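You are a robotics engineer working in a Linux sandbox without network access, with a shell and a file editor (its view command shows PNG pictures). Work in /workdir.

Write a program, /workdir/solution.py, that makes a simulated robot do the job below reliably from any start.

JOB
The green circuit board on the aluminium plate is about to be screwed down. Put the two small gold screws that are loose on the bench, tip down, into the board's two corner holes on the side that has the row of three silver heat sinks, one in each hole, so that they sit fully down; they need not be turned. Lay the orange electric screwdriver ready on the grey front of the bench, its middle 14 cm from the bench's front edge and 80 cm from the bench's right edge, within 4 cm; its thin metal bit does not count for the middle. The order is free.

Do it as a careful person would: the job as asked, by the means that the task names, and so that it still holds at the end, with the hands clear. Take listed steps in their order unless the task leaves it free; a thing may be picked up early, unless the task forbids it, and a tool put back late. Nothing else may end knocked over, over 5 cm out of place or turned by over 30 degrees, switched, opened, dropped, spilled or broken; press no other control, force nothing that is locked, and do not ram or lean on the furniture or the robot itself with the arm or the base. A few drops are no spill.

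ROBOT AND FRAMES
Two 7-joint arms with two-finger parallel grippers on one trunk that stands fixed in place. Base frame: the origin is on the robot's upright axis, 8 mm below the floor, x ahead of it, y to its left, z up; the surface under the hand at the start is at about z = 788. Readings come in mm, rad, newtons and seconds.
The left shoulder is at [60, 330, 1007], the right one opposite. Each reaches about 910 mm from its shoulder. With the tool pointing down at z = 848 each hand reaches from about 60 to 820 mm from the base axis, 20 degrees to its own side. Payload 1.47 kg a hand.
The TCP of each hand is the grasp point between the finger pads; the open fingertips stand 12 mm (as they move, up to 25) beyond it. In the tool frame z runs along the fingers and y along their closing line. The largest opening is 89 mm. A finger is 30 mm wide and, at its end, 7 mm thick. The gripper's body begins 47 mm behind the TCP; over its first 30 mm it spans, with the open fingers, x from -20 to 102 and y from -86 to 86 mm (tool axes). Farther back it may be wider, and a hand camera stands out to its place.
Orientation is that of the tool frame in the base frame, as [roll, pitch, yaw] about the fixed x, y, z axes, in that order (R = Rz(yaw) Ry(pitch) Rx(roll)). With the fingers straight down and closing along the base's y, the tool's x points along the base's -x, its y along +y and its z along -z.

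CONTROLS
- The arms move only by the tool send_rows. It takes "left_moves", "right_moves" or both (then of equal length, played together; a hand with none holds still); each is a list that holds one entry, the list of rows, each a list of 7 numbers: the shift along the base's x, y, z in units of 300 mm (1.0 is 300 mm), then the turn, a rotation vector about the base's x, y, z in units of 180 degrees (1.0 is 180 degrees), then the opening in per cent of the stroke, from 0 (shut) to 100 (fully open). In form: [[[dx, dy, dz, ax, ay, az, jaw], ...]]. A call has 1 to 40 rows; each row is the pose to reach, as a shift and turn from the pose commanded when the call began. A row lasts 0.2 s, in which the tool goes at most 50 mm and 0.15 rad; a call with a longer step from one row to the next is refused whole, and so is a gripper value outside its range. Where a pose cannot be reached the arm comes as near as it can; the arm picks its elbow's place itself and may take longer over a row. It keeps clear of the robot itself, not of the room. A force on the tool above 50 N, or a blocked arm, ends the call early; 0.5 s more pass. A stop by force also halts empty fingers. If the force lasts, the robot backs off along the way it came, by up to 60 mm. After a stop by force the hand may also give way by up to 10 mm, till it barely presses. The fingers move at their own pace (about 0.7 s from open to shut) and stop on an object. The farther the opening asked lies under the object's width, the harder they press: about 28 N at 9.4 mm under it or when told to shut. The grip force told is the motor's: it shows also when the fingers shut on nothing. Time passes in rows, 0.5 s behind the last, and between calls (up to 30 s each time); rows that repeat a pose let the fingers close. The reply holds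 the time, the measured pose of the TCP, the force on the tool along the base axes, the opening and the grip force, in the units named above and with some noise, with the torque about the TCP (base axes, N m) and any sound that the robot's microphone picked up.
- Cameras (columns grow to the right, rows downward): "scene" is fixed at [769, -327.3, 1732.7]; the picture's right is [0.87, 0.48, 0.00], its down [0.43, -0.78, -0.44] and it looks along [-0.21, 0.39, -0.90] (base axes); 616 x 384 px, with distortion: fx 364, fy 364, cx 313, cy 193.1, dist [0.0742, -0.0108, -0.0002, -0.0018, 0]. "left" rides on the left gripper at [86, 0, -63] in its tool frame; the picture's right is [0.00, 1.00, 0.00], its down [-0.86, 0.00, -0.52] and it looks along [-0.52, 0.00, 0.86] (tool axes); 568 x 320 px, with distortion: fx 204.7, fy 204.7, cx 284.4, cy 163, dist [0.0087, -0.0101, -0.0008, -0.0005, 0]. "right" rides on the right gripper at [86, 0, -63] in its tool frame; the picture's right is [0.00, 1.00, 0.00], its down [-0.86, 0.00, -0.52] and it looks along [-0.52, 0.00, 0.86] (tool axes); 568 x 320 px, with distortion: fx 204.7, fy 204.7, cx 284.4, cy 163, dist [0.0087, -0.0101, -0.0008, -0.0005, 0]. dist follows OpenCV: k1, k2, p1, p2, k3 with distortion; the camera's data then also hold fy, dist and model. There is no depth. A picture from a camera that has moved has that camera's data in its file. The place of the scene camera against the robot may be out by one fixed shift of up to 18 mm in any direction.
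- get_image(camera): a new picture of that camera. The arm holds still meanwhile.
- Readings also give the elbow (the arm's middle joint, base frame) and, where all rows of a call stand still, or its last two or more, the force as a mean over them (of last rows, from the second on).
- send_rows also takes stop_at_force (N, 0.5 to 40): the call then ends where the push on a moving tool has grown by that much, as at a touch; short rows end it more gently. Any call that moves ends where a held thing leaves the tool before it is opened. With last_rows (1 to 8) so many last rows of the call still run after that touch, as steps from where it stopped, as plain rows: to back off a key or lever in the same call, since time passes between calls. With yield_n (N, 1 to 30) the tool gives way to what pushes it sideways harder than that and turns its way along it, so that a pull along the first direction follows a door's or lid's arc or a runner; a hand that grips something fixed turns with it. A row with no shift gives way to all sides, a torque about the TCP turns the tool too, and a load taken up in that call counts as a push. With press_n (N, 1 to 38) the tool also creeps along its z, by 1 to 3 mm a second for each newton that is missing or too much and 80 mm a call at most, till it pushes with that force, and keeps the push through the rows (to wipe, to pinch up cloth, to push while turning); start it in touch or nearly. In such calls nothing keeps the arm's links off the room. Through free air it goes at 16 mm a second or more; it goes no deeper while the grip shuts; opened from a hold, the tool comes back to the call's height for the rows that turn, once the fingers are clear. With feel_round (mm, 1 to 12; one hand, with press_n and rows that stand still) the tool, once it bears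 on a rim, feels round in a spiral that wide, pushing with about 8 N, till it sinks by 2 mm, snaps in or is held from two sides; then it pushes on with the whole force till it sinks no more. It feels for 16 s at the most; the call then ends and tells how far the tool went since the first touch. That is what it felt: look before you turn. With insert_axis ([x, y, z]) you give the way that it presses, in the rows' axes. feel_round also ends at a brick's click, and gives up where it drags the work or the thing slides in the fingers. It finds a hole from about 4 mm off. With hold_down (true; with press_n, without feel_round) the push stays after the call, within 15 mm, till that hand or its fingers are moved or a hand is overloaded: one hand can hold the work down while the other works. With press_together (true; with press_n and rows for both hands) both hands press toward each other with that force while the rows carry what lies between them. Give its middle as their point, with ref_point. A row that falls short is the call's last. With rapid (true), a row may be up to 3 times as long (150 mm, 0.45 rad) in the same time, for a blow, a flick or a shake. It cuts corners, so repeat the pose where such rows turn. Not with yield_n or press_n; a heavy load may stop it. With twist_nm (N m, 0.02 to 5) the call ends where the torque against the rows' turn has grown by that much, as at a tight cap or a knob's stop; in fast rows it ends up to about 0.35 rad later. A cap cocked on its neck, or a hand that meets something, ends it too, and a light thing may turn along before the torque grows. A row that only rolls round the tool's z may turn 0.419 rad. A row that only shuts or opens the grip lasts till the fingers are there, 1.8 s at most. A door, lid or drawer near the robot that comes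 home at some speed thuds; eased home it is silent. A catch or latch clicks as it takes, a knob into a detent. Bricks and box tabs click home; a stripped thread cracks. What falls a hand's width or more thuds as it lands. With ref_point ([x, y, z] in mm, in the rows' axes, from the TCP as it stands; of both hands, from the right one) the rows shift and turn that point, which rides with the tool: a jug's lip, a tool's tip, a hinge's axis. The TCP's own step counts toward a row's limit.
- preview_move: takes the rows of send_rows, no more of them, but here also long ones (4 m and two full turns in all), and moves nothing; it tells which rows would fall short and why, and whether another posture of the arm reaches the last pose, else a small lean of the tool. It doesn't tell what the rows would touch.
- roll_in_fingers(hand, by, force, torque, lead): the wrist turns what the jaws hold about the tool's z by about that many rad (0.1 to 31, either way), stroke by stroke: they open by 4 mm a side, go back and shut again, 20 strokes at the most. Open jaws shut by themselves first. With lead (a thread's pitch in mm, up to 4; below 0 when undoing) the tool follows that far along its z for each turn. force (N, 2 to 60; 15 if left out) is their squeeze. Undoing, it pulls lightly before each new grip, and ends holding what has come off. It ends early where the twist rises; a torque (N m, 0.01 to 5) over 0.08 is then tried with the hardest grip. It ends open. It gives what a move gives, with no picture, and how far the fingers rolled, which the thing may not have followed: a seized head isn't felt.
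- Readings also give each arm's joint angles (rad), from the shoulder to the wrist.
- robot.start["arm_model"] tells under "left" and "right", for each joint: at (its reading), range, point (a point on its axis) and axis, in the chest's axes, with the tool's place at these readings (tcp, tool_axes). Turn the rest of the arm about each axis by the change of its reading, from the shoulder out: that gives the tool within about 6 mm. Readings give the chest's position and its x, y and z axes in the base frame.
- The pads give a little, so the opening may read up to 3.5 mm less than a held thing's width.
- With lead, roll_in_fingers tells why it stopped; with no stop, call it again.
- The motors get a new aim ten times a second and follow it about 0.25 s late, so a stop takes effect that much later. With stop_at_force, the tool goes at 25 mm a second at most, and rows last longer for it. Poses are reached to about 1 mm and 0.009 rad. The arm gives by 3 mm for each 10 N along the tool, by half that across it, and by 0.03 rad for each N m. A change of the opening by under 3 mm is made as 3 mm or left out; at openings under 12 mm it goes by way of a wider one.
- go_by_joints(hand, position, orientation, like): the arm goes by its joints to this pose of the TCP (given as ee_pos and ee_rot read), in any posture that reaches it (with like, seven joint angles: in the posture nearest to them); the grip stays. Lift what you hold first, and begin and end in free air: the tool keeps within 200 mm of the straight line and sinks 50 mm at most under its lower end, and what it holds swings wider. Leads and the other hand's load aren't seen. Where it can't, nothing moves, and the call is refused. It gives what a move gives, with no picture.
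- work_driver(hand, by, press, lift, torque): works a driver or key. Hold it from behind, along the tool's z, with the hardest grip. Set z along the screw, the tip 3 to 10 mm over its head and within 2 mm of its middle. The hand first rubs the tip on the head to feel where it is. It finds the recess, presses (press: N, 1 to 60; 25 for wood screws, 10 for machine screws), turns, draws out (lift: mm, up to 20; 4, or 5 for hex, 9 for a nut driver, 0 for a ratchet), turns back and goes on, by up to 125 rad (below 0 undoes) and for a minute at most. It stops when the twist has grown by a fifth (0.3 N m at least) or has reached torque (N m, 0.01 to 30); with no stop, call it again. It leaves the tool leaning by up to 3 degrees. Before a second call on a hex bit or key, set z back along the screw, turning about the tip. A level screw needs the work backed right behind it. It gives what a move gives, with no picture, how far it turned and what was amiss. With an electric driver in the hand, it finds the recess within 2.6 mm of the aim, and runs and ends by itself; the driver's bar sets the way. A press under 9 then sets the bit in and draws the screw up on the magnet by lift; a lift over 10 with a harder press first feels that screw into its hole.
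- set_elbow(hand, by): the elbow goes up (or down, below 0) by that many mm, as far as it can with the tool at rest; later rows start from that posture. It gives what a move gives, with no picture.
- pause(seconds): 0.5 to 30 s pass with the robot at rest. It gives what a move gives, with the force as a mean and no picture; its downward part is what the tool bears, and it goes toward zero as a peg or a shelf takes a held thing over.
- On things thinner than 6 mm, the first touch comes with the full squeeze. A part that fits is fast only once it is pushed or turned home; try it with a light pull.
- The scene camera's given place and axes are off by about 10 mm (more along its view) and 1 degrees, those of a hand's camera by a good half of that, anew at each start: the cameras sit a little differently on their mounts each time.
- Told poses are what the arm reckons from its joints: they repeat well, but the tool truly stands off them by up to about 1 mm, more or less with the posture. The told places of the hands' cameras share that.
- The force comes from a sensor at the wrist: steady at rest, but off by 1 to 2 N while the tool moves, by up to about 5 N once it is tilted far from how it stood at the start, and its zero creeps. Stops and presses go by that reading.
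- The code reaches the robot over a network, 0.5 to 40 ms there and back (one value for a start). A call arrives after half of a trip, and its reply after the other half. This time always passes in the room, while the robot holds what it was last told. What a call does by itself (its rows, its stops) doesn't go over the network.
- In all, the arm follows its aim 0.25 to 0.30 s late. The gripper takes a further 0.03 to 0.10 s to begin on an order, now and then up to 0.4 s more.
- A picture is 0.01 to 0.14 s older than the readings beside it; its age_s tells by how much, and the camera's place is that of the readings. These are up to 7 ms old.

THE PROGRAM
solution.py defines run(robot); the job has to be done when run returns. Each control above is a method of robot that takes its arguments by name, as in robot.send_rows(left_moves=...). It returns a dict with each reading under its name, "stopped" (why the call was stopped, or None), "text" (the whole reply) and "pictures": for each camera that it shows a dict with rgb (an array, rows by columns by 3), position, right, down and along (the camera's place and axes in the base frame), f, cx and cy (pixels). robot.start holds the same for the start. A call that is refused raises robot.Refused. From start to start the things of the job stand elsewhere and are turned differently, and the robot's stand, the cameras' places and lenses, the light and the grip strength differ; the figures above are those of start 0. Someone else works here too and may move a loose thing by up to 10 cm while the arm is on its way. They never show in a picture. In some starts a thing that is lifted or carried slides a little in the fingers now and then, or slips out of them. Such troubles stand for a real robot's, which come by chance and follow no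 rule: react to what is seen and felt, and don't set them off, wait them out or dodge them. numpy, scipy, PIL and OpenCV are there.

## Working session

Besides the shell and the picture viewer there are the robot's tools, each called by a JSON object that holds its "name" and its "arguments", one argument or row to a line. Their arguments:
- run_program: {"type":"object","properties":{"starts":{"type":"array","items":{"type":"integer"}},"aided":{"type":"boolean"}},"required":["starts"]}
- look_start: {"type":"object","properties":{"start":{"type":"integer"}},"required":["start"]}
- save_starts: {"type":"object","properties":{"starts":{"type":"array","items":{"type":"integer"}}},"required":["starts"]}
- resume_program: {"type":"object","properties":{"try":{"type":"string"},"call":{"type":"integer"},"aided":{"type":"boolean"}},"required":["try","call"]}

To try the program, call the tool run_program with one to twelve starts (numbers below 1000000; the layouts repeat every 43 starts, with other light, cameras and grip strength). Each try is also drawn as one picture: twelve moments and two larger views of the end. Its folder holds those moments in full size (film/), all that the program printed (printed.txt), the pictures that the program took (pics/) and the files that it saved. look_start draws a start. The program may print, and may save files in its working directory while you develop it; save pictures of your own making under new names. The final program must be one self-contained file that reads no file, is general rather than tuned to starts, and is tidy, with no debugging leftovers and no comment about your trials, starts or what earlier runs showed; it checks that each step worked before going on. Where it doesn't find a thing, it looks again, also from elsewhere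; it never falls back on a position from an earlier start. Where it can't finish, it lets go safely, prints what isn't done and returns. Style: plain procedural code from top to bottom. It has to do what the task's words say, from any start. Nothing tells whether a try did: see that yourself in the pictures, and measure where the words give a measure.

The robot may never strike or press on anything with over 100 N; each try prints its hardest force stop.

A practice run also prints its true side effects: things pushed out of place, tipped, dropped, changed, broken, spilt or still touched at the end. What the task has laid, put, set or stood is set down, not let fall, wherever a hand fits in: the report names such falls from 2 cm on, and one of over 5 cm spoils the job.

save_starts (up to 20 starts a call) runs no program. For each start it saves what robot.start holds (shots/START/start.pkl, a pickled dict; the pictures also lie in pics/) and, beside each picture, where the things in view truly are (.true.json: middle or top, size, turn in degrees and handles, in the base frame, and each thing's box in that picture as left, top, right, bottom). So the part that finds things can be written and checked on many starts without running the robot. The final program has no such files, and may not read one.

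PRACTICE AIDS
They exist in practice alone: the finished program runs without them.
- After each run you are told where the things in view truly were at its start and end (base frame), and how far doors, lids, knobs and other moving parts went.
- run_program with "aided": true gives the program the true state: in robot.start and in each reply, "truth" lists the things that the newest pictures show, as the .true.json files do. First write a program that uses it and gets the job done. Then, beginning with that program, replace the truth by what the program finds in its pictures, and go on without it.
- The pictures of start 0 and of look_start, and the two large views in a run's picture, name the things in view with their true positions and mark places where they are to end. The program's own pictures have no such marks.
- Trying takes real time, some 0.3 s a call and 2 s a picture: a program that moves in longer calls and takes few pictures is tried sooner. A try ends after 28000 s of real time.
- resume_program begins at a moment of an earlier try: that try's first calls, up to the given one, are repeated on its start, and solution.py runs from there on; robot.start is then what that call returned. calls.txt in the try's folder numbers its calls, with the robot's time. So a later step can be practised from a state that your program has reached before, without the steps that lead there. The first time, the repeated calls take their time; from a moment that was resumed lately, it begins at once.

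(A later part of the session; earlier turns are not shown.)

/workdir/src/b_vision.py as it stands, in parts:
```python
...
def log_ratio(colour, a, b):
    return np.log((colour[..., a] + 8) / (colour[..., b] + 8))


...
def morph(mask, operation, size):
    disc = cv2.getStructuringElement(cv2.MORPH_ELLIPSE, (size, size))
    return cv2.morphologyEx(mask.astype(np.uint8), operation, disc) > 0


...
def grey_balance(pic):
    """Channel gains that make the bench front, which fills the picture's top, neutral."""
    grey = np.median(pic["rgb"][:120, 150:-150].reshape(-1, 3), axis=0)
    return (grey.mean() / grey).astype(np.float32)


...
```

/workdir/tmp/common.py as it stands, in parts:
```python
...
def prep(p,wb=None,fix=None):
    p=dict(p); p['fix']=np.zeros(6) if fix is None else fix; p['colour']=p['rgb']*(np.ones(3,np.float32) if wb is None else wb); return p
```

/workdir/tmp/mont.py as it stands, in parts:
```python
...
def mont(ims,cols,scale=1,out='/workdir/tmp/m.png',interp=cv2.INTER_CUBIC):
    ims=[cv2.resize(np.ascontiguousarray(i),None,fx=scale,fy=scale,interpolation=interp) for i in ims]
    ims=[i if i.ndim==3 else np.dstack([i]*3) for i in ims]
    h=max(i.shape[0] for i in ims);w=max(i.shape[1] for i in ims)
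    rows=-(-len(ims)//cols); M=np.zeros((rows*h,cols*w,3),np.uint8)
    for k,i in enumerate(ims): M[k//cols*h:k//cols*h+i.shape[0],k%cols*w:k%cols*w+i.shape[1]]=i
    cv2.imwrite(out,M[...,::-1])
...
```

```bash
cd /workdir && ls && cat src/a_head.py && cat src/b_vision.py
```

```text
lib0.py
pics
runs
shots
solution.py
src
start0
tmp
vis0.py
"""Put the two loose screws into the board's corner holes and lay the electric driver ready.

Lengths are in mm and angles in rad, in the base frame unless a name or comment says otherwise.
"""
from types import SimpleNamespace

import cv2
import numpy as np
from scipy import ndimage
from scipy.optimize import least_squares
from scipy.spatial.transform import Rotation
from scipy.stats import siegelslopes

# The robot
SIDE = {"left": 1, "right": -1}
UP = np.array([0.0, 0.0, 1.0])
ELBOW_OUT = [1.9, -0.75, -1.5, 2.0, -0.8, 1.2, -2.2]  # leaves the wrist room to turn
REACH = 705.0            # level distance from the shoulder with the tool upright
WRIST_TO_TIPS = 272.0
OPEN, NARROW, SHUT = 100, 15, 0
TIPS = 24.7              # fingertips beyond the TCP when nearly shut
TIPS_OPEN = 12.0
ROUGH_BENCH_Z = 785.0    # only for aiming the first pictures

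# The things
HOLE_SPAN = 167.0        # between the two corner holes; a third lies midway
BOARD_HEIGHT = 11.0      # the board's top over the bench
SINK_HEIGHT = 56.0       # the heat sinks' tops over the board
DRIVER_RADIUS = 22.0
ORANGE_TO_MIDDLE = 41.0  # from the middle of the orange housing to that of the whole driver
FROM_FRONT, FROM_RIGHT = 140.0, 800.0


# ---------------------------------------------------------------- camera geometry
# A picture carries "fix": the shift and turn from the camera's told pose to its true one.

def heading(yaw):
    return np.array([np.cos(yaw), np.sin(yaw), 0.0])


def level_axes(yaw):
    return Rotation.from_euler("z", yaw).as_matrix()


def camera_pose(pic):
    axes = np.column_stack([pic["right"], pic["down"], pic["along"]])
    fix = pic["fix"]
    return pic["position"] + axes @ fix[:3], axes @ Rotation.from_rotvec(fix[3:]).as_matrix()


def project(pic, points):
    """Pixels of base-frame points; far outside the picture where the lens can't see them."""
    centre, axes = camera_pose(pic)
    local = (np.asarray(points, float) - centre) @ axes
    depth = np.maximum(local[..., 2], 1e-3)
    x, y = local[..., 0] / depth, local[..., 1] / depth
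    k1, k2, p1, p2, k3 = pic["dist"]
    r2 = x * x + y * y
    gain = 1 + r2 * (k1 + r2 * (k2 + r2 * k3))
    u = pic["cx"] + pic["f"] * (x * gain + 2 * p1 * x * y + p2 * (r2 + 2 * x * x))
    v = pic["cy"] + pic["fy"] * (y * gain + p1 * (r2 + 2 * y * y) + 2 * p2 * x * y)
    return np.where((r2 < 3.5)[..., None], np.stack([u, v], -1), -1000.0)


def on_plane(pic, pixels, point, normal=UP):
    """Where the rays through the pixels meet a plane."""
    centre, axes = camera_pose(pic)
    matrix = np.array([[pic["f"], 0, pic["cx"]], [0, pic["fy"], pic["cy"]], [0, 0, 1]])
    pixels = np.asarray(pixels, float)
    flat = cv2.undistortPoints(pixels.reshape(-1, 1, 2), matrix, np.array(pic["dist"], float))
    rays = np.insert(flat.reshape(pixels.shape), 2, 1.0, axis=-1) @ axes.T
    return centre + rays * ((point - centre) @ normal / (rays @ normal))[..., None]


def plan_view(pic, centre, yaw, half_x, half_y, step):
    """The picture laid on a level plane: colours, base-frame points and their pixels."""
    xs = np.arange(-round(half_x / step), round(half_x / step) + 1) * step
    ys = np.arange(-round(half_y / step), round(half_y / step) + 1) * step
    grid = np.stack(np.broadcast_arrays(xs[:, None], ys[None, :], 0.0), -1)
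    points = centre + grid @ level_axes(yaw).T
    pixels = project(pic, points).astype(np.float32)
    return cv2.remap(pic["colour"], pixels, None, cv2.INTER_CUBIC).clip(0), points, pixels


def log_ratio(colour, a, b):
    return np.log((colour[..., a] + 8) / (colour[..., b] + 8))


def blobs(mask):
    """The connected parts of a mask as index pairs, largest first."""
    labels, _ = ndimage.label(mask, np.ones((3, 3)))
    return sorted(ndimage.value_indices(labels, ignore_value=0).values(), key=lambda b: -len(b[0]))


def morph(mask, operation, size):
    disc = cv2.getStructuringElement(cv2.MORPH_ELLIPSE, (size, size))
    return cv2.morphologyEx(mask.astype(np.uint8), operation, disc) > 0


# ---------------------------------------------------------------- finding things in a picture

def grey_balance(pic):
    """Channel gains that make the bench front, which fills the picture's top, neutral."""
    grey = np.median(pic["rgb"][:120, 150:-150].reshape(-1, 3), axis=0)
    return (grey.mean() / grey).astype(np.float32)


def see_fingertips(pic):
    """The pixel in the middle of each finger's near end edge, against the plain bench."""
    grey = pic["colour"].mean(2)
    top, left = 155, 120
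    window = grey[top:245, left:-left]
    dark, light = np.percentile(window, 2), np.median(window)
    parts = [b for b in blobs(window < dark + 0.4 * (light - dark)) if b[0].max() == len(window) - 1]
    tips = []
    for rows, cols in parts[:2]:
        row, col = top + rows.min(), left + round(cols[rows <= rows.min() + 1].mean())
        strip = grey[row - 5:row + 5, col - 2:col + 3].mean(1)
        light, dark = strip[:2].mean(), strip[-2:].mean()
        if light - dark < 10:
            return None
        v = row + 4.5 - ((light - strip) / (light - dark)).sum()
        line = cv2.getRectSubPix(grey, (21, 1), (float(col), float(v + 1.2)))[0]
        weight = np.clip((light - line) / (light - dark) - 0.25, 1e-6, 0.5)
        tips.append((col + np.average(np.arange(-10, 11), weights=weight), v))
    return np.array(sorted(tips)) if len(tips) == 2 else None


def see_board(pic, z):
    """Roughly the middle of the near edge of the largest circuit-board green patch."""
    colour, points, _ = plan_view(pic, [*(pic["position"][:2] + [200, 0]), z], 0, 260, 450, 2)
    green = (log_ratio(colour, 1, 0) > 0.65) & (log_ratio(colour, 1, 2) > 0.3)
    for part in blobs(morph(green, cv2.MORPH_DILATE, 19)):
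        patch = points[part][green[part]]
        edge = patch[patch[:, 0] < np.percentile(patch[:, 0], 2) + 30]
        low, high = np.percentile(edge[:, 1], [1, 99])
        if len(patch) > 250 and 130 < high - low < 240:
            return np.array([np.median(edge[:, 0]), (low + high) / 2, z])
    return None


def ring_match(colour, step):
    """How much each place of a plan view looks like a hole in its bright solder ring."""
    reach = round(4.8 / step)
    radius = np.hypot(*np.mgrid[-reach:reach + 1, -reach:reach + 1]) * step
    ring = cv2.GaussianBlur(((radius > 2) & (radius < 4)).astype(np.float32), (0, 0), 0.5 / step)
    score = cv2.matchTemplate(colour[..., 0].copy(), ring, cv2.TM_CCOEFF_NORMED,
                              mask=(radius < 4.8).astype(np.float32))
    return np.pad(np.where(np.abs(score) <= 1, score, 0), reach)


def see_hole_row(pic, near):
    """The left, middle and right hole along the board's near edge."""
    step = 0.5
    colour, points, _ = plan_view(pic, near, 0, 70, 150, step)
    score = ring_match(colour, step)
    green = cv2.blur((log_ratio(colour, 1, 0) > 0.4).astype(np.float32), (31, 31))
    peaks = (score == ndimage.maximum_filter(score, 13)) & (score > 0.55) & (green > 0.15)
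    places, scores = points[peaks], score[peaks]
    best, row = 0, None
    for i, j in np.argwhere(places[:, None, 1] - places[None, :, 1] > 0.7 * HOLE_SPAN):
        off_middle = np.linalg.norm(places - (places[i] + places[j]) / 2, axis=1)
        trio = [i, off_middle.argmin(), j]
        span = np.linalg.norm(places[i] - places[j])
        if abs(span / HOLE_SPAN - 1) < 0.2 and off_middle.min() < 2.5 and scores[trio].sum() > best:
            best, row = scores[trio].sum(), places[trio]
    return row


def see_hole(pic, near, within):
    """The exact pixel of a hole that lies within some mm of a point."""
    step = 0.1
    colour, points, pixels = plan_view(pic, near, 0, within + 4.8, within + 4.8, step)
    score = ring_match(colour, step)
    best = np.unravel_index(score.argmax(), score.shape)
    if score[best] < 0.7 or np.abs(points[best] - near).max() > within - step:
        return None
    return pixels[best].astype(float)


def goldness(pic):
    """How much yellower each pixel is than its surroundings."""
    warm = log_ratio(pic["colour"], 0, 2)
    coded = np.clip(warm * 60 + 128, 0, 255).astype(np.uint8)
    return warm - (cv2.medianBlur(coded, 61) - 127.5) / 60


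def see_screws(pic, z):
    """Small gold things that stand alone on a plain ground: (point, pixels) of each."""
    gold = goldness(pic)
    height, width = gold.shape
    tinted = np.abs(log_ratio(pic["colour"], 0, 2)) > 0.55
    found = []
    for rows, cols in blobs(gold > 0.2):
        peak = np.percentile(gold[rows, cols], 90)
        if not 6 <= len(rows) < 1500 or peak < 0.35:
            continue
        if min(rows.min(), cols.min()) < 2 or rows.max() > height - 3 or cols.max() > width - 3:
            continue
        core = gold[rows, cols] > 0.45 * peak
        pixels = np.column_stack([cols[core], rows[core]])
        middle = pixels.mean(0)
        point = on_plane(pic, middle, z * UP)
        centre, axes = camera_pose(pic)
        mm = (point - centre) @ axes[:, 2] / pic["f"]
        red, green, blue = pic["colour"][rows[core], cols[core]].mean(0)
        if not 0 < mm < 2 or not 15 < core.sum() * mm * mm < 130 or green - blue < 0.35 * (red - blue):
            continue
        away = np.hypot(*(np.mgrid[:height, :width] - middle[::-1, None, None])) * mm
        around = (away > 12) & (away < 22)
        if (gold[around] > 0.2).mean() < 0.04 and tinted[around].mean() < 0.15:
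            found.append((point, pixels))
    return found


def see_driver(pic, bench_z):
    """The driver's middle and the yaw in which its bit points."""
    step = 1.5
    centre, axes = camera_pose(pic)
    under = np.array([*(centre + 200 * axes[:, 2])[:2], bench_z + DRIVER_RADIUS])
    colour, points, _ = plan_view(pic, under, 0, 400, 400, step)
    redness = log_ratio(colour, 0, 1)
    orange = (redness > 0.5) & (log_ratio(colour, 1, 2) > 0.15)
    housing = morph(ndimage.binary_fill_holes(morph(orange, cv2.MORPH_CLOSE, 3)), cv2.MORPH_OPEN, 11)
    for part in blobs(housing):
        patch = points[part]
        if len(patch) * step * step < 3500:
            break
        along = np.append(np.linalg.eigh(np.cov(patch[:, :2].T))[1][:, 1], 0)
        frame = np.column_stack([along, np.cross(UP, along), UP])
        low, high = np.percentile(patch @ frame, [0.5, 99.5], axis=0)
        length, width, _ = high - low
        if not (110 < length < 160 and 35 < width < 70):
            continue
        middle = frame @ (low + high) / 2
        ahead, aside, _ = ((points[redness > 0.3] - middle) @ frame).T
        grip_rings = (np.abs(aside) < 20) & (np.abs(np.abs(ahead) - length / 2 - 50) < 35)
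        vote = np.sign(ahead[grip_rings]).sum()
        if abs(vote) * step * step > 60:
            along = along * np.sign(vote)
            return middle + ORANGE_TO_MIDDLE * along, np.arctan2(along[1], along[0])
    return None


def see_bench_corner(pics, bench_z):
    """The front right corner and the yaw of the bench, from the blue-green sheet that ends there."""
    step = 3
    sheet, seen = False, False
    for pic in pics:
        colour, points, pixels = plan_view(pic, [400, -600, bench_z], 0, 400, 750, step)
        u, v = pixels[..., 0], pixels[..., 1]
        beside_fingers = (v < 185) | (np.abs(u - pic["cx"]) > 220)
        clear = (u > 2) & (u < pic["rgb"].shape[1] - 3) & (v > 2) & (v < 280) & beside_fingers
        smooth = cv2.blur(colour, (3, 3))
        teal = ((log_ratio(smooth, 1, 0) > 0.1) & (log_ratio(smooth, 2, 0) > 0.1)
                & (np.abs(log_ratio(smooth, 2, 1)) < 0.14))
        sheet, seen = sheet | (teal & clear), seen | clear
    parts = blobs(morph(morph(sheet, cv2.MORPH_CLOSE, 5), cv2.MORPH_OPEN, 9))
    if not parts:
        return None
    rows, cols = parts[0]
    seen = morph(seen, cv2.MORPH_ERODE, 11)
    front = [(rows[cols == c].min(), c) for c in np.unique(cols)]
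    right = [(r, cols[rows == r].min()) for r in np.unique(rows)]
    front, right = (np.array([points[cell] for cell in edge if seen[cell]]) for edge in (front, right))
    if len(front) * step < 400 or len(right) * step < 150:
        return None
    yaw = -np.arctan(siegelslopes(front[:, 0], front[:, 1])[0])
    depth, side = (front @ level_axes(yaw))[:, 0], (right @ level_axes(yaw))[:, 1]
    corner = np.array([np.median(depth), np.median(side), bench_z])
    if (np.abs(depth - corner[0]) < 10).sum() * step < 350 or (np.abs(side - corner[1]) < 12).sum() * step < 150:
        return None
    return level_axes(yaw) @ corner, yaw
```

```bash
cd /workdir && cat lib0.py && cat tmp/common.py tmp/mont.py && cat tmp/a.py && ls runs
```

```text
import pickle
import numpy as np, cv2
from scipy.spatial.transform import Rotation as Rot
DOWN=np.diag([-1.,1.,-1.])
S={}
LOG=[]
def tool_rot(yaw=0.,lean=0.):
    return Rot.from_euler('z',yaw).as_matrix()@Rot.from_euler('y',-lean).as_matrix()@DOWN
def pose(hand):
    r=S['r']; return np.array(r[hand+'_ee_pos'],float),Rot.from_euler('xyz',r[hand+'_ee_rot']).as_matrix()
def move(robot,hand,p=None,R=None,jaw=None,step=40.,hold=0,**kw):
    p0,R0=pose(hand)
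    if jaw is not None: S[hand]=jaw
    d=np.zeros(3) if p is None else np.asarray(p,float)-p0
    w=np.zeros(3) if R is None else Rot.from_matrix(R@R0.T).as_rotvec()
    n=int(min(40-hold,max(1,np.ceil(np.linalg.norm(d)/step),np.ceil(np.linalg.norm(w)/.12))))
    rows=[[*(d*t/300),*(w*t/np.pi),S[hand]] for t in list(np.arange(1,n+1)/n)+[1.]*hold]
    rows=[[float(x) for x in r] for r in rows]
    S['r']=r=robot.send_rows(**{hand+'_moves':[rows]},**kw)
    p1,R1=pose(hand)
    print('move',hand,np.round(p0+d,1),'err',np.round(p1-p0-d,1),np.round(Rot.from_matrix(R1@(R0 if R is None else R).T).as_rotvec(),3),'F',r[hand+'_force'],'w',r[hand+'_width'],r[hand+'_grasp_force'],r['stopped'],list(r.get('pictures',{})))
    return r
def snap(robot,cam,tag=''):
    r=robot.get_image(camera=cam)
    LOG.append(dict(tag=tag,cam=cam,r=r,last={k:v for k,v in S['r'].items() if k!='pictures'}))
    return r
def dump():
    pickle.dump(LOG,open('log.pkl','wb'))
def truth(r,name):
    return [t for t in r['truth'] if t['name']==name]
def rows(robot,hand,L,**kw):
    S['r']=r=robot.send_rows(**{hand+'_moves':[[[*map(float,np.array(d)/300),0,0,0,S[hand]] for d in L]]},**kw); return r
def hop(robot,hand,p,tol=(.3,.2,.3),n=12,h=4):
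    errs=[]
    for i in range(n):
        e=p-pose(hand)[0]; errs.append(e.round(1).tolist())
        if np.all(np.abs(e)<tol): break
        d=.5*e
        rows(robot,hand,[d+[0,0,h],d])
    print('hop',len(errs),errs)
import sys,glob,json; sys.path.insert(0,'/workdir/tmp')
from mont import *
for f in sorted(glob.glob('/workdir/src/[a-y]_*.py')): exec(compile(open(f).read(),f,'exec'))
np.set_printoptions(precision=3,suppress=True,linewidth=200)
def truth(r,name): return [t for t in r['truth'] if t['name']==name]
def prep(p,wb=None,fix=None):
    p=dict(p); p['fix']=np.zeros(6) if fix is None else fix; p['colour']=p['rgb']*(np.ones(3,np.float32) if wb is None else wb); return p
import sys,pickle,numpy as np,cv2
def mont(ims,cols,scale=1,out='/workdir/tmp/m.png',interp=cv2.INTER_CUBIC):
    ims=[cv2.resize(np.ascontiguousarray(i),None,fx=scale,fy=scale,interpolation=interp) for i in ims]
    ims=[i if i.ndim==3 else np.dstack([i]*3) for i in ims]
    h=max(i.shape[0] for i in ims);w=max(i.shape[1] for i in ims)
    rows=-(-len(ims)//cols); M=np.zeros((rows*h,cols*w,3),np.uint8)
    for k,i in enumerate(ims): M[k//cols*h:k//cols*h+i.shape[0],k%cols*w:k%cols*w+i.shape[1]]=i
    cv2.imwrite(out,M[...,::-1])
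if __name__=='__main__':
    L=pickle.load(open(sys.argv[1]+'/log.pkl','rb'))
    idx=[int(a) for a in sys.argv[4:]] or range(len(L))
    mont([L[i]['r']['pictures'][L[i]['cam']]['rgb'] for i in idx],int(sys.argv[2]),float(sys.argv[3]))
exec(open('tmp/common.py').read())
import time
ALL=[]
for s in range(12):
    L=pickle.load(open(f'runs/006_start{s}/log.pkl','rb'))
    r=L[0]['r']
    hl=np.array(truth(r,'near left screw hole')[0]['top']); hr=np.array(truth(r,'near right screw hole')[0]['top'])
    o=np.array(truth(r,'grey bench front')[0]['top']); dt=truth(L[15]['r'],'electric screwdriver')[0]
    d=hr-o; yaw=np.arctan2(d[1],d[0])-np.arctan2(-231,239); B=level_axes(yaw)
    SC=np.array([o+B@[40,30,3],o+B@[40,-140,3]]); H=np.array([hl,(hl+hr)/2,hr])+[0,0,1.5]
    for hand,i0 in (('left',0),('right',7)):
        raw=[l['r']['pictures'][hand] for l in L[i0:i0+7]]
        wb=grey_balance(raw[0]); fix=np.zeros(6); pics=[prep(p,wb,fix) for p in raw]
        b=see_board(pics[0],796); sc=see_screws(pics[0],788)
        out=f"{s} {hand[0]} board {None if b is None else (b-H[1]).round()[:2]} screws {[round(np.linalg.norm((SC-p)[:,:2],axis=1).min()) for p,_ in sc]}"
        F=[]
        for i in (5,6):
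            l=L[i0+i]['last'];P=np.array(l[hand+'_ee_pos']);R=Rotation.from_euler('xyz',l[hand+'_ee_rot']).as_matrix();w=l[hand+'_width']
            t=see_fingertips(pics[i])
            if t is not None: F.append((pics[i],P,R,w,t))
        def res(x):
            fix[:3]=x
            return np.concatenate([(project(p,P+np.array([[15,sg*(w/2+4.5),12 if w>50 else 24.7] for sg in(-1,1)])@R.T)-t).ravel() for p,P,R,w,t in F])
        q=least_squares(res,np.zeros(3)); e=np.abs(res(q.x)).max(); out+=f' fing {e:.1f}'
        if e>2: fix[:]=0
        rows_=[see_hole_row(pics[i],H[1]+[10,10,dz]) for i,dz in ((1,12),(1,-12),(1,0),(2,0),(3,0))]
        out+=f" rows {[None if r is None else round(np.abs(r-H)[:,:2].max()) for r in rows_]} close {[len(see_screws(pics[i],o[2]+3)) for i in (5,6)]}"
        if e<2: ALL.append((s,hand,[raw[i] for i in range(7)],wb,fix.copy(),H,SC[i0//7],[f[1:] for f in F]))
        if hand=='right':
            for i in (14,15,16,17):
                dd=see_driver(prep(L[i]['r']['pictures'][hand],wb,fix),o[2])
                out+=' -' if dd is None else f" {((dd[0]-dt['centre'])@level_axes(dd[1])).round()[:2]} {np.degrees(dd[1])-180-dt['yaw']:.0f}"
        print(out)
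pickle.dump(ALL,open('tmp/cal.pkl','wb'))
002_start0
003_start0
004_start0
005_start0
006_start0
006_start1
006_start10
006_start11
006_start2
006_start3
006_start4
006_start5
006_start6
006_start7
006_start8
006_start9
```

```bash
cd /workdir && cat vis0.py | tail -90; echo -----; tail -90 solution.py
```

```text
from scipy.optimize import least_squares
def camera(pic,X):
    R=np.column_stack([pic['right'],pic['down'],pic['along']])
    return pic['position']+R@X[:3], R@Rot.from_rotvec(X[3:6]).as_matrix()
def project(pic,X,P):
    c,R=camera(pic,X); q=(np.asarray(P,float)-c)@R
    x,y=q[...,0]/q[...,2],q[...,1]/q[...,2]
    k1,k2,p1,p2,k3=pic['dist']; r=x*x+y*y; g=1+r*(k1+r*(k2+r*k3))
    f=1+(X[6] if len(X)>6 else 0)
    return np.stack([pic['cx']+f*pic['f']*(x*g+2*p1*x*y+p2*(r+2*x*x)),pic['cy']+f*pic['fy']*(y*g+p1*(r+2*y*y)+2*p2*x*y)],-1)
def ray(pic,X,uv):
    c,R=camera(pic,X); f=1+(X[6] if len(X)>6 else 0)
    K=np.array([[f*pic['f'],0,pic['cx']],[0,f*pic['fy'],pic['cy']],[0,0,1]])
    n=cv2.undistortPoints(np.asarray(uv,float).reshape(-1,1,2),K,np.array(pic['dist'],float)).reshape(-1,2)
    return c,np.c_[n,np.ones(len(n))]@R.T
def onplane(pic,X,uv,z):
    c,d=ray(pic,X,uv); return c+d*((z-c[2])/d[:,2])[:,None]
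def ortho(pic,X,centre,half,res,img=None,B=np.eye(3)):
    n=int(round(half/res)); a=np.arange(-n,n+1)*res
    P=np.asarray(centre)+np.stack(np.broadcast_arrays(a[:,None],a[None,:],0.),-1)@B.T
    uv=project(pic,X,P).astype(np.float32)
    return cv2.remap(pic['rgb'].astype(np.float32) if img is None else img,uv,None,cv2.INTER_CUBIC),P
def ring(pic,X,guess,search=8):
    res=.1
    im,P=ortho(pic,X,guess,search+4.8,res)
    a=np.arange(-48,49)*res; r=np.hypot(a[:,None],a)
    T=cv2.GaussianBlur(((r>2)&(r<4)).astype(np.float32),(0,0),4); M=(r<4.8).astype(np.float32)
    sc=cv2.matchTemplate(im[...,0].copy(),T,cv2.TM_CCOEFF_NORMED,mask=M); sc=np.nan_to_num(sc,nan=0,posinf=0,neginf=0)
    i,j=np.unravel_index(sc.argmax(),sc.shape)
    return project(pic,X,P[i+48,j+48]),sc[i,j]
def gold(pic,X,guess,search=25):
    im=pic['rgb'].astype(np.float32); g=(im[...,0]-im[...,2])/(im[...,0]+im[...,2]+20)
    n,lab,st,ce=cv2.connectedComponentsWithStats((g>.22).astype(np.uint8))
    uv=project(pic,X,guess); d=np.linalg.norm(ce-uv,axis=1); d[0]=1e9; d[st[:,4]<6]=1e9
    k=d.argmin(); return (ce[k],st[k,4]) if d[k]<search else (None,0)
def bundle(obs,pts,nf=6):
    def res(v):
        X=v[:nf];Q=v[nf:].reshape(-1,3)
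        return np.concatenate([(project(p,X,Q[k])-uv)/.25 for p,k,uv in obs]+[X/np.array([6,6,6,.01,.01,.01,.01])[:nf]])
    s=least_squares(res,np.r_[np.zeros(nf),np.ravel(pts)],x_scale='jac',loss='soft_l1',f_scale=2)
    sd=np.sqrt(np.diag(np.linalg.inv(s.jac.T@s.jac)))
    return s.x[:nf],s.x[nf:].reshape(-1,3),s.fun[:-nf].reshape(-1,2)*.25,sd
-----
    pickle.dump(LOG,open('log.pkl','wb'))
def truth(r,name):
    return [t for t in r['truth'] if t['name']==name]
def rows(robot,hand,L,**kw):
    S['r']=r=robot.send_rows(**{hand+'_moves':[[[*map(float,np.array(d)/300),0,0,0,S[hand]] for d in L]]},**kw); return r
def hop(robot,hand,p,tol=(.3,.2,.3),n=12,h=4):
    errs=[]
    for i in range(n):
        e=p-pose(hand)[0]; errs.append(e.round(1).tolist())
        if np.all(np.abs(e)<tol): break
        d=.5*e
        rows(robot,hand,[d+[0,0,h],d])
    print('hop',len(errs),errs)
from scipy.optimize import least_squares
def camera(pic,X):
    R=np.column_stack([pic['right'],pic['down'],pic['along']])
    return pic['position']+R@X[:3], R@Rot.from_rotvec(X[3:6]).as_matrix()
def project(pic,X,P):
    c,R=camera(pic,X); q=(np.asarray(P,float)-c)@R
    x,y=q[...,0]/q[...,2],q[...,1]/q[...,2]
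    k1,k2,p1,p2,k3=pic['dist']; r=x*x+y*y; g=1+r*(k1+r*(k2+r*k3))
    f=1+(X[6] if len(X)>6 else 0)
    return np.stack([pic['cx']+f*pic['f']*(x*g+2*p1*x*y+p2*(r+2*x*x)),pic['cy']+f*pic['fy']*(y*g+p1*(r+2*y*y)+2*p2*x*y)],-1)
def ray(pic,X,uv):
    c,R=camera(pic,X); f=1+(X[6] if len(X)>6 else 0)
    K=np.array([[f*pic['f'],0,pic['cx']],[0,f*pic['fy'],pic['cy']],[0,0,1]])
    n=cv2.undistortPoints(np.asarray(uv,float).reshape(-1,1,2),K,np.array(pic['dist'],float)).reshape(-1,2)
    return c,np.c_[n,np.ones(len(n))]@R.T
def onplane(pic,X,uv,z):
    c,d=ray(pic,X,uv); return c+d*((z-c[2])/d[:,2])[:,None]
def ortho(pic,X,centre,half,res,img=None,B=np.eye(3)):
    n=int(round(half/res)); a=np.arange(-n,n+1)*res
    P=np.asarray(centre)+np.stack(np.broadcast_arrays(a[:,None],a[None,:],0.),-1)@B.T
    uv=project(pic,X,P).astype(np.float32)
    return cv2.remap(pic['rgb'].astype(np.float32) if img is None else img,uv,None,cv2.INTER_CUBIC),P
def ring(pic,X,guess,search=8):
    res=.1
    im,P=ortho(pic,X,guess,search+4.8,res)
    a=np.arange(-48,49)*res; r=np.hypot(a[:,None],a)
    T=cv2.GaussianBlur(((r>2)&(r<4)).astype(np.float32),(0,0),4); M=(r<4.8).astype(np.float32)
    sc=cv2.matchTemplate(im[...,0].copy(),T,cv2.TM_CCOEFF_NORMED,mask=M); sc=np.nan_to_num(sc,nan=0,posinf=0,neginf=0)
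    i,j=np.unravel_index(sc.argmax(),sc.shape)
    return project(pic,X,P[i+48,j+48]),sc[i,j]
def gold(pic,X,guess,search=25):
    im=pic['rgb'].astype(np.float32); g=(im[...,0]-im[...,2])/(im[...,0]+im[...,2]+20)
    n,lab,st,ce=cv2.connectedComponentsWithStats((g>.22).astype(np.uint8))
    uv=project(pic,X,guess); d=np.linalg.norm(ce-uv,axis=1); d[0]=1e9; d[st[:,4]<6]=1e9
    k=d.argmin(); return (ce[k],st[k,4]) if d[k]<search else (None,0)
def bundle(obs,pts,nf=6):
    def res(v):
        X=v[:nf];Q=v[nf:].reshape(-1,3)
        return np.concatenate([(project(p,X,Q[k])-uv)/.25 for p,k,uv in obs]+[X/np.array([6,6,6,.01,.01,.01,.01])[:nf]])
    s=least_squares(res,np.r_[np.zeros(nf),np.ravel(pts)],x_scale='jac',loss='soft_l1',f_scale=2)
    sd=np.sqrt(np.diag(np.linalg.inv(s.jac.T@s.jac)))
    return s.x[:nf],s.x[nf:].reshape(-1,3),s.fun[:-nf].reshape(-1,2)*.25,sd
np.set_printoptions(precision=4,suppress=True,linewidth=200)
LIKE=[1.58,-.74,-.87,2.06,-.54,1.6,-2.3]
def joints(robot,hand,p,R):
    S['r']=r=robot.go_by_joints(hand=hand,position=list(map(float,p)),orientation=list(map(float,Rot.from_matrix(R).as_euler('xyz'))),like=LIKE)
    print('joints',hand,r[hand+'_ee_pos'],r[hand+'_joint angles'],r[hand+'_elbow'],r['stopped'],r['time'])
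def run(robot):
    S.update(r=robot.start,left=100,right=100)
    hl=np.array(truth(robot.start,'near left screw hole')[0]['top']); hr=np.array(truth(robot.start,'near right screw hole')[0]['top'])
    o=np.array(truth(robot.start,'grey bench front')[0]['top'])
    d=hr-o; yaw=np.arctan2(d[1],d[0])-np.arctan2(-231,239); B=Rot.from_euler('z',yaw).as_matrix()
    s1=o+B@[40,30,3]; s2=o+B@[40,-140,3]
    dt=truth(robot.start,'electric screwdriver')[0]; drv=np.array(dt['centre'])
    mid=(hl+hr)/2
    try:
        joints(robot,'right',[330,-450,1060],tool_rot(-.6))
        joints(robot,'left',[330,450,1060],tool_rot(.6))
        for hand,sg,s,h in (('left',1,s1,hl),('right',-1,s2,hr)):
            move(robot,hand,[480,100,1000],tool_rot(0,0)); snap(robot,hand,'survey')
            move(robot,hand,mid+[-20,sg*30,120],tool_rot(yaw,.35),jaw=15); snap(robot,hand,'board')
            move(robot,hand,h+[10,0,100],tool_rot(yaw,.35)); snap(robot,hand,'board')
            move(robot,hand,mid+[-60,sg*40,70],tool_rot(yaw,.25)); snap(robot,hand,'board')
            move(robot,hand,h+[-20,sg*30,50],tool_rot(yaw,.12)); snap(robot,hand,'board')
            print(S['r'][hand+'_joint angles'])
            R=tool_rot(sg*.9)
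            move(robot,hand,s-R@[70,0,60],R,jaw=100); snap(robot,hand,'open')
            move(robot,hand,s-R@[30,0,50],R,jaw=15,hold=3); snap(robot,hand,'shut')
            move(robot,hand,s+[0,0,150],R,jaw=100)
            move(robot,hand,[330,sg*450,1060],tool_rot(sg*.6))
        move(robot,'right',[400,-650,1060],tool_rot(-.8)); snap(robot,'right','corner')
        move(robot,'right',[450,-280,1020],tool_rot(-.4)); snap(robot,'right','driver')
        R=tool_rot(np.radians(dt['yaw']))
        move(robot,'right',drv-R@[50,0,130],R); snap(robot,'right','driver'); print(S['r']['right_joint angles'])
        move(robot,'right',drv-R@[10,0,60],R); snap(robot,'right','driver')
        print(robot.preview_move(right_moves=[[[.5,0,0,0,0,0,100],[1,0,0,0,0,0,100]]]))
    finally: dump()
```

```bash
cd /workdir && cat > tmp/b.py <<'E'
exec(open('tmp/common.py').read())
ims=[]
for s in (1,4,6,7):
    L=pickle.load(open(f'runs/006_start{s}/log.pkl','rb'))
    for i in (14,15,16): ims.append(L[i]['r']['pictures']['right']['rgb'])
mont(ims,3)
E
python3 tmp/b.py
```

```text
(no output)
```

View /workdir/tmp/m.png

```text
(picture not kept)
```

```bash
cd /workdir && cat > tmp/b.py <<'E'
exec(open('tmp/common.py').read())
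ims=[]
for s in (1,4,6,7):
    L=pickle.load(open(f'runs/006_start{s}/log.pkl','rb'))
    wb=grey_balance(L[7]['r']['pictures']['right'])
    for i in (15,16):
        p=prep(L[i]['r']['pictures']['right'],wb)
        c=p['colour']; rg=log_ratio(c,0,1); gb=log_ratio(c,1,2)
        m=(rg>.45)&(gb>.1)&(rg>.8*gb)
        im=np.dstack([m*255,((rg>.5)&(gb>.15))*255,(rg>.3)*255]).astype(np.uint8); ims.append(im)
        if i==16:
            mm=morph(rg>.4,cv2.MORPH_ERODE,3); print(s,np.percentile(rg[mm],[5,50,95]),np.percentile(gb[mm],[5,50,95]))
mont(ims,2)
E
python3 tmp/b.py
```

```text
1 [0.484 0.68  0.976] [0.246 0.418 0.68 ]
4 [0.516 0.838 1.032] [0.225 0.522 0.867]
6 [0.556 0.781 0.992] [0.249 0.453 0.719]
7 [0.439 0.603 0.814] [0.242 0.389 0.561]
```

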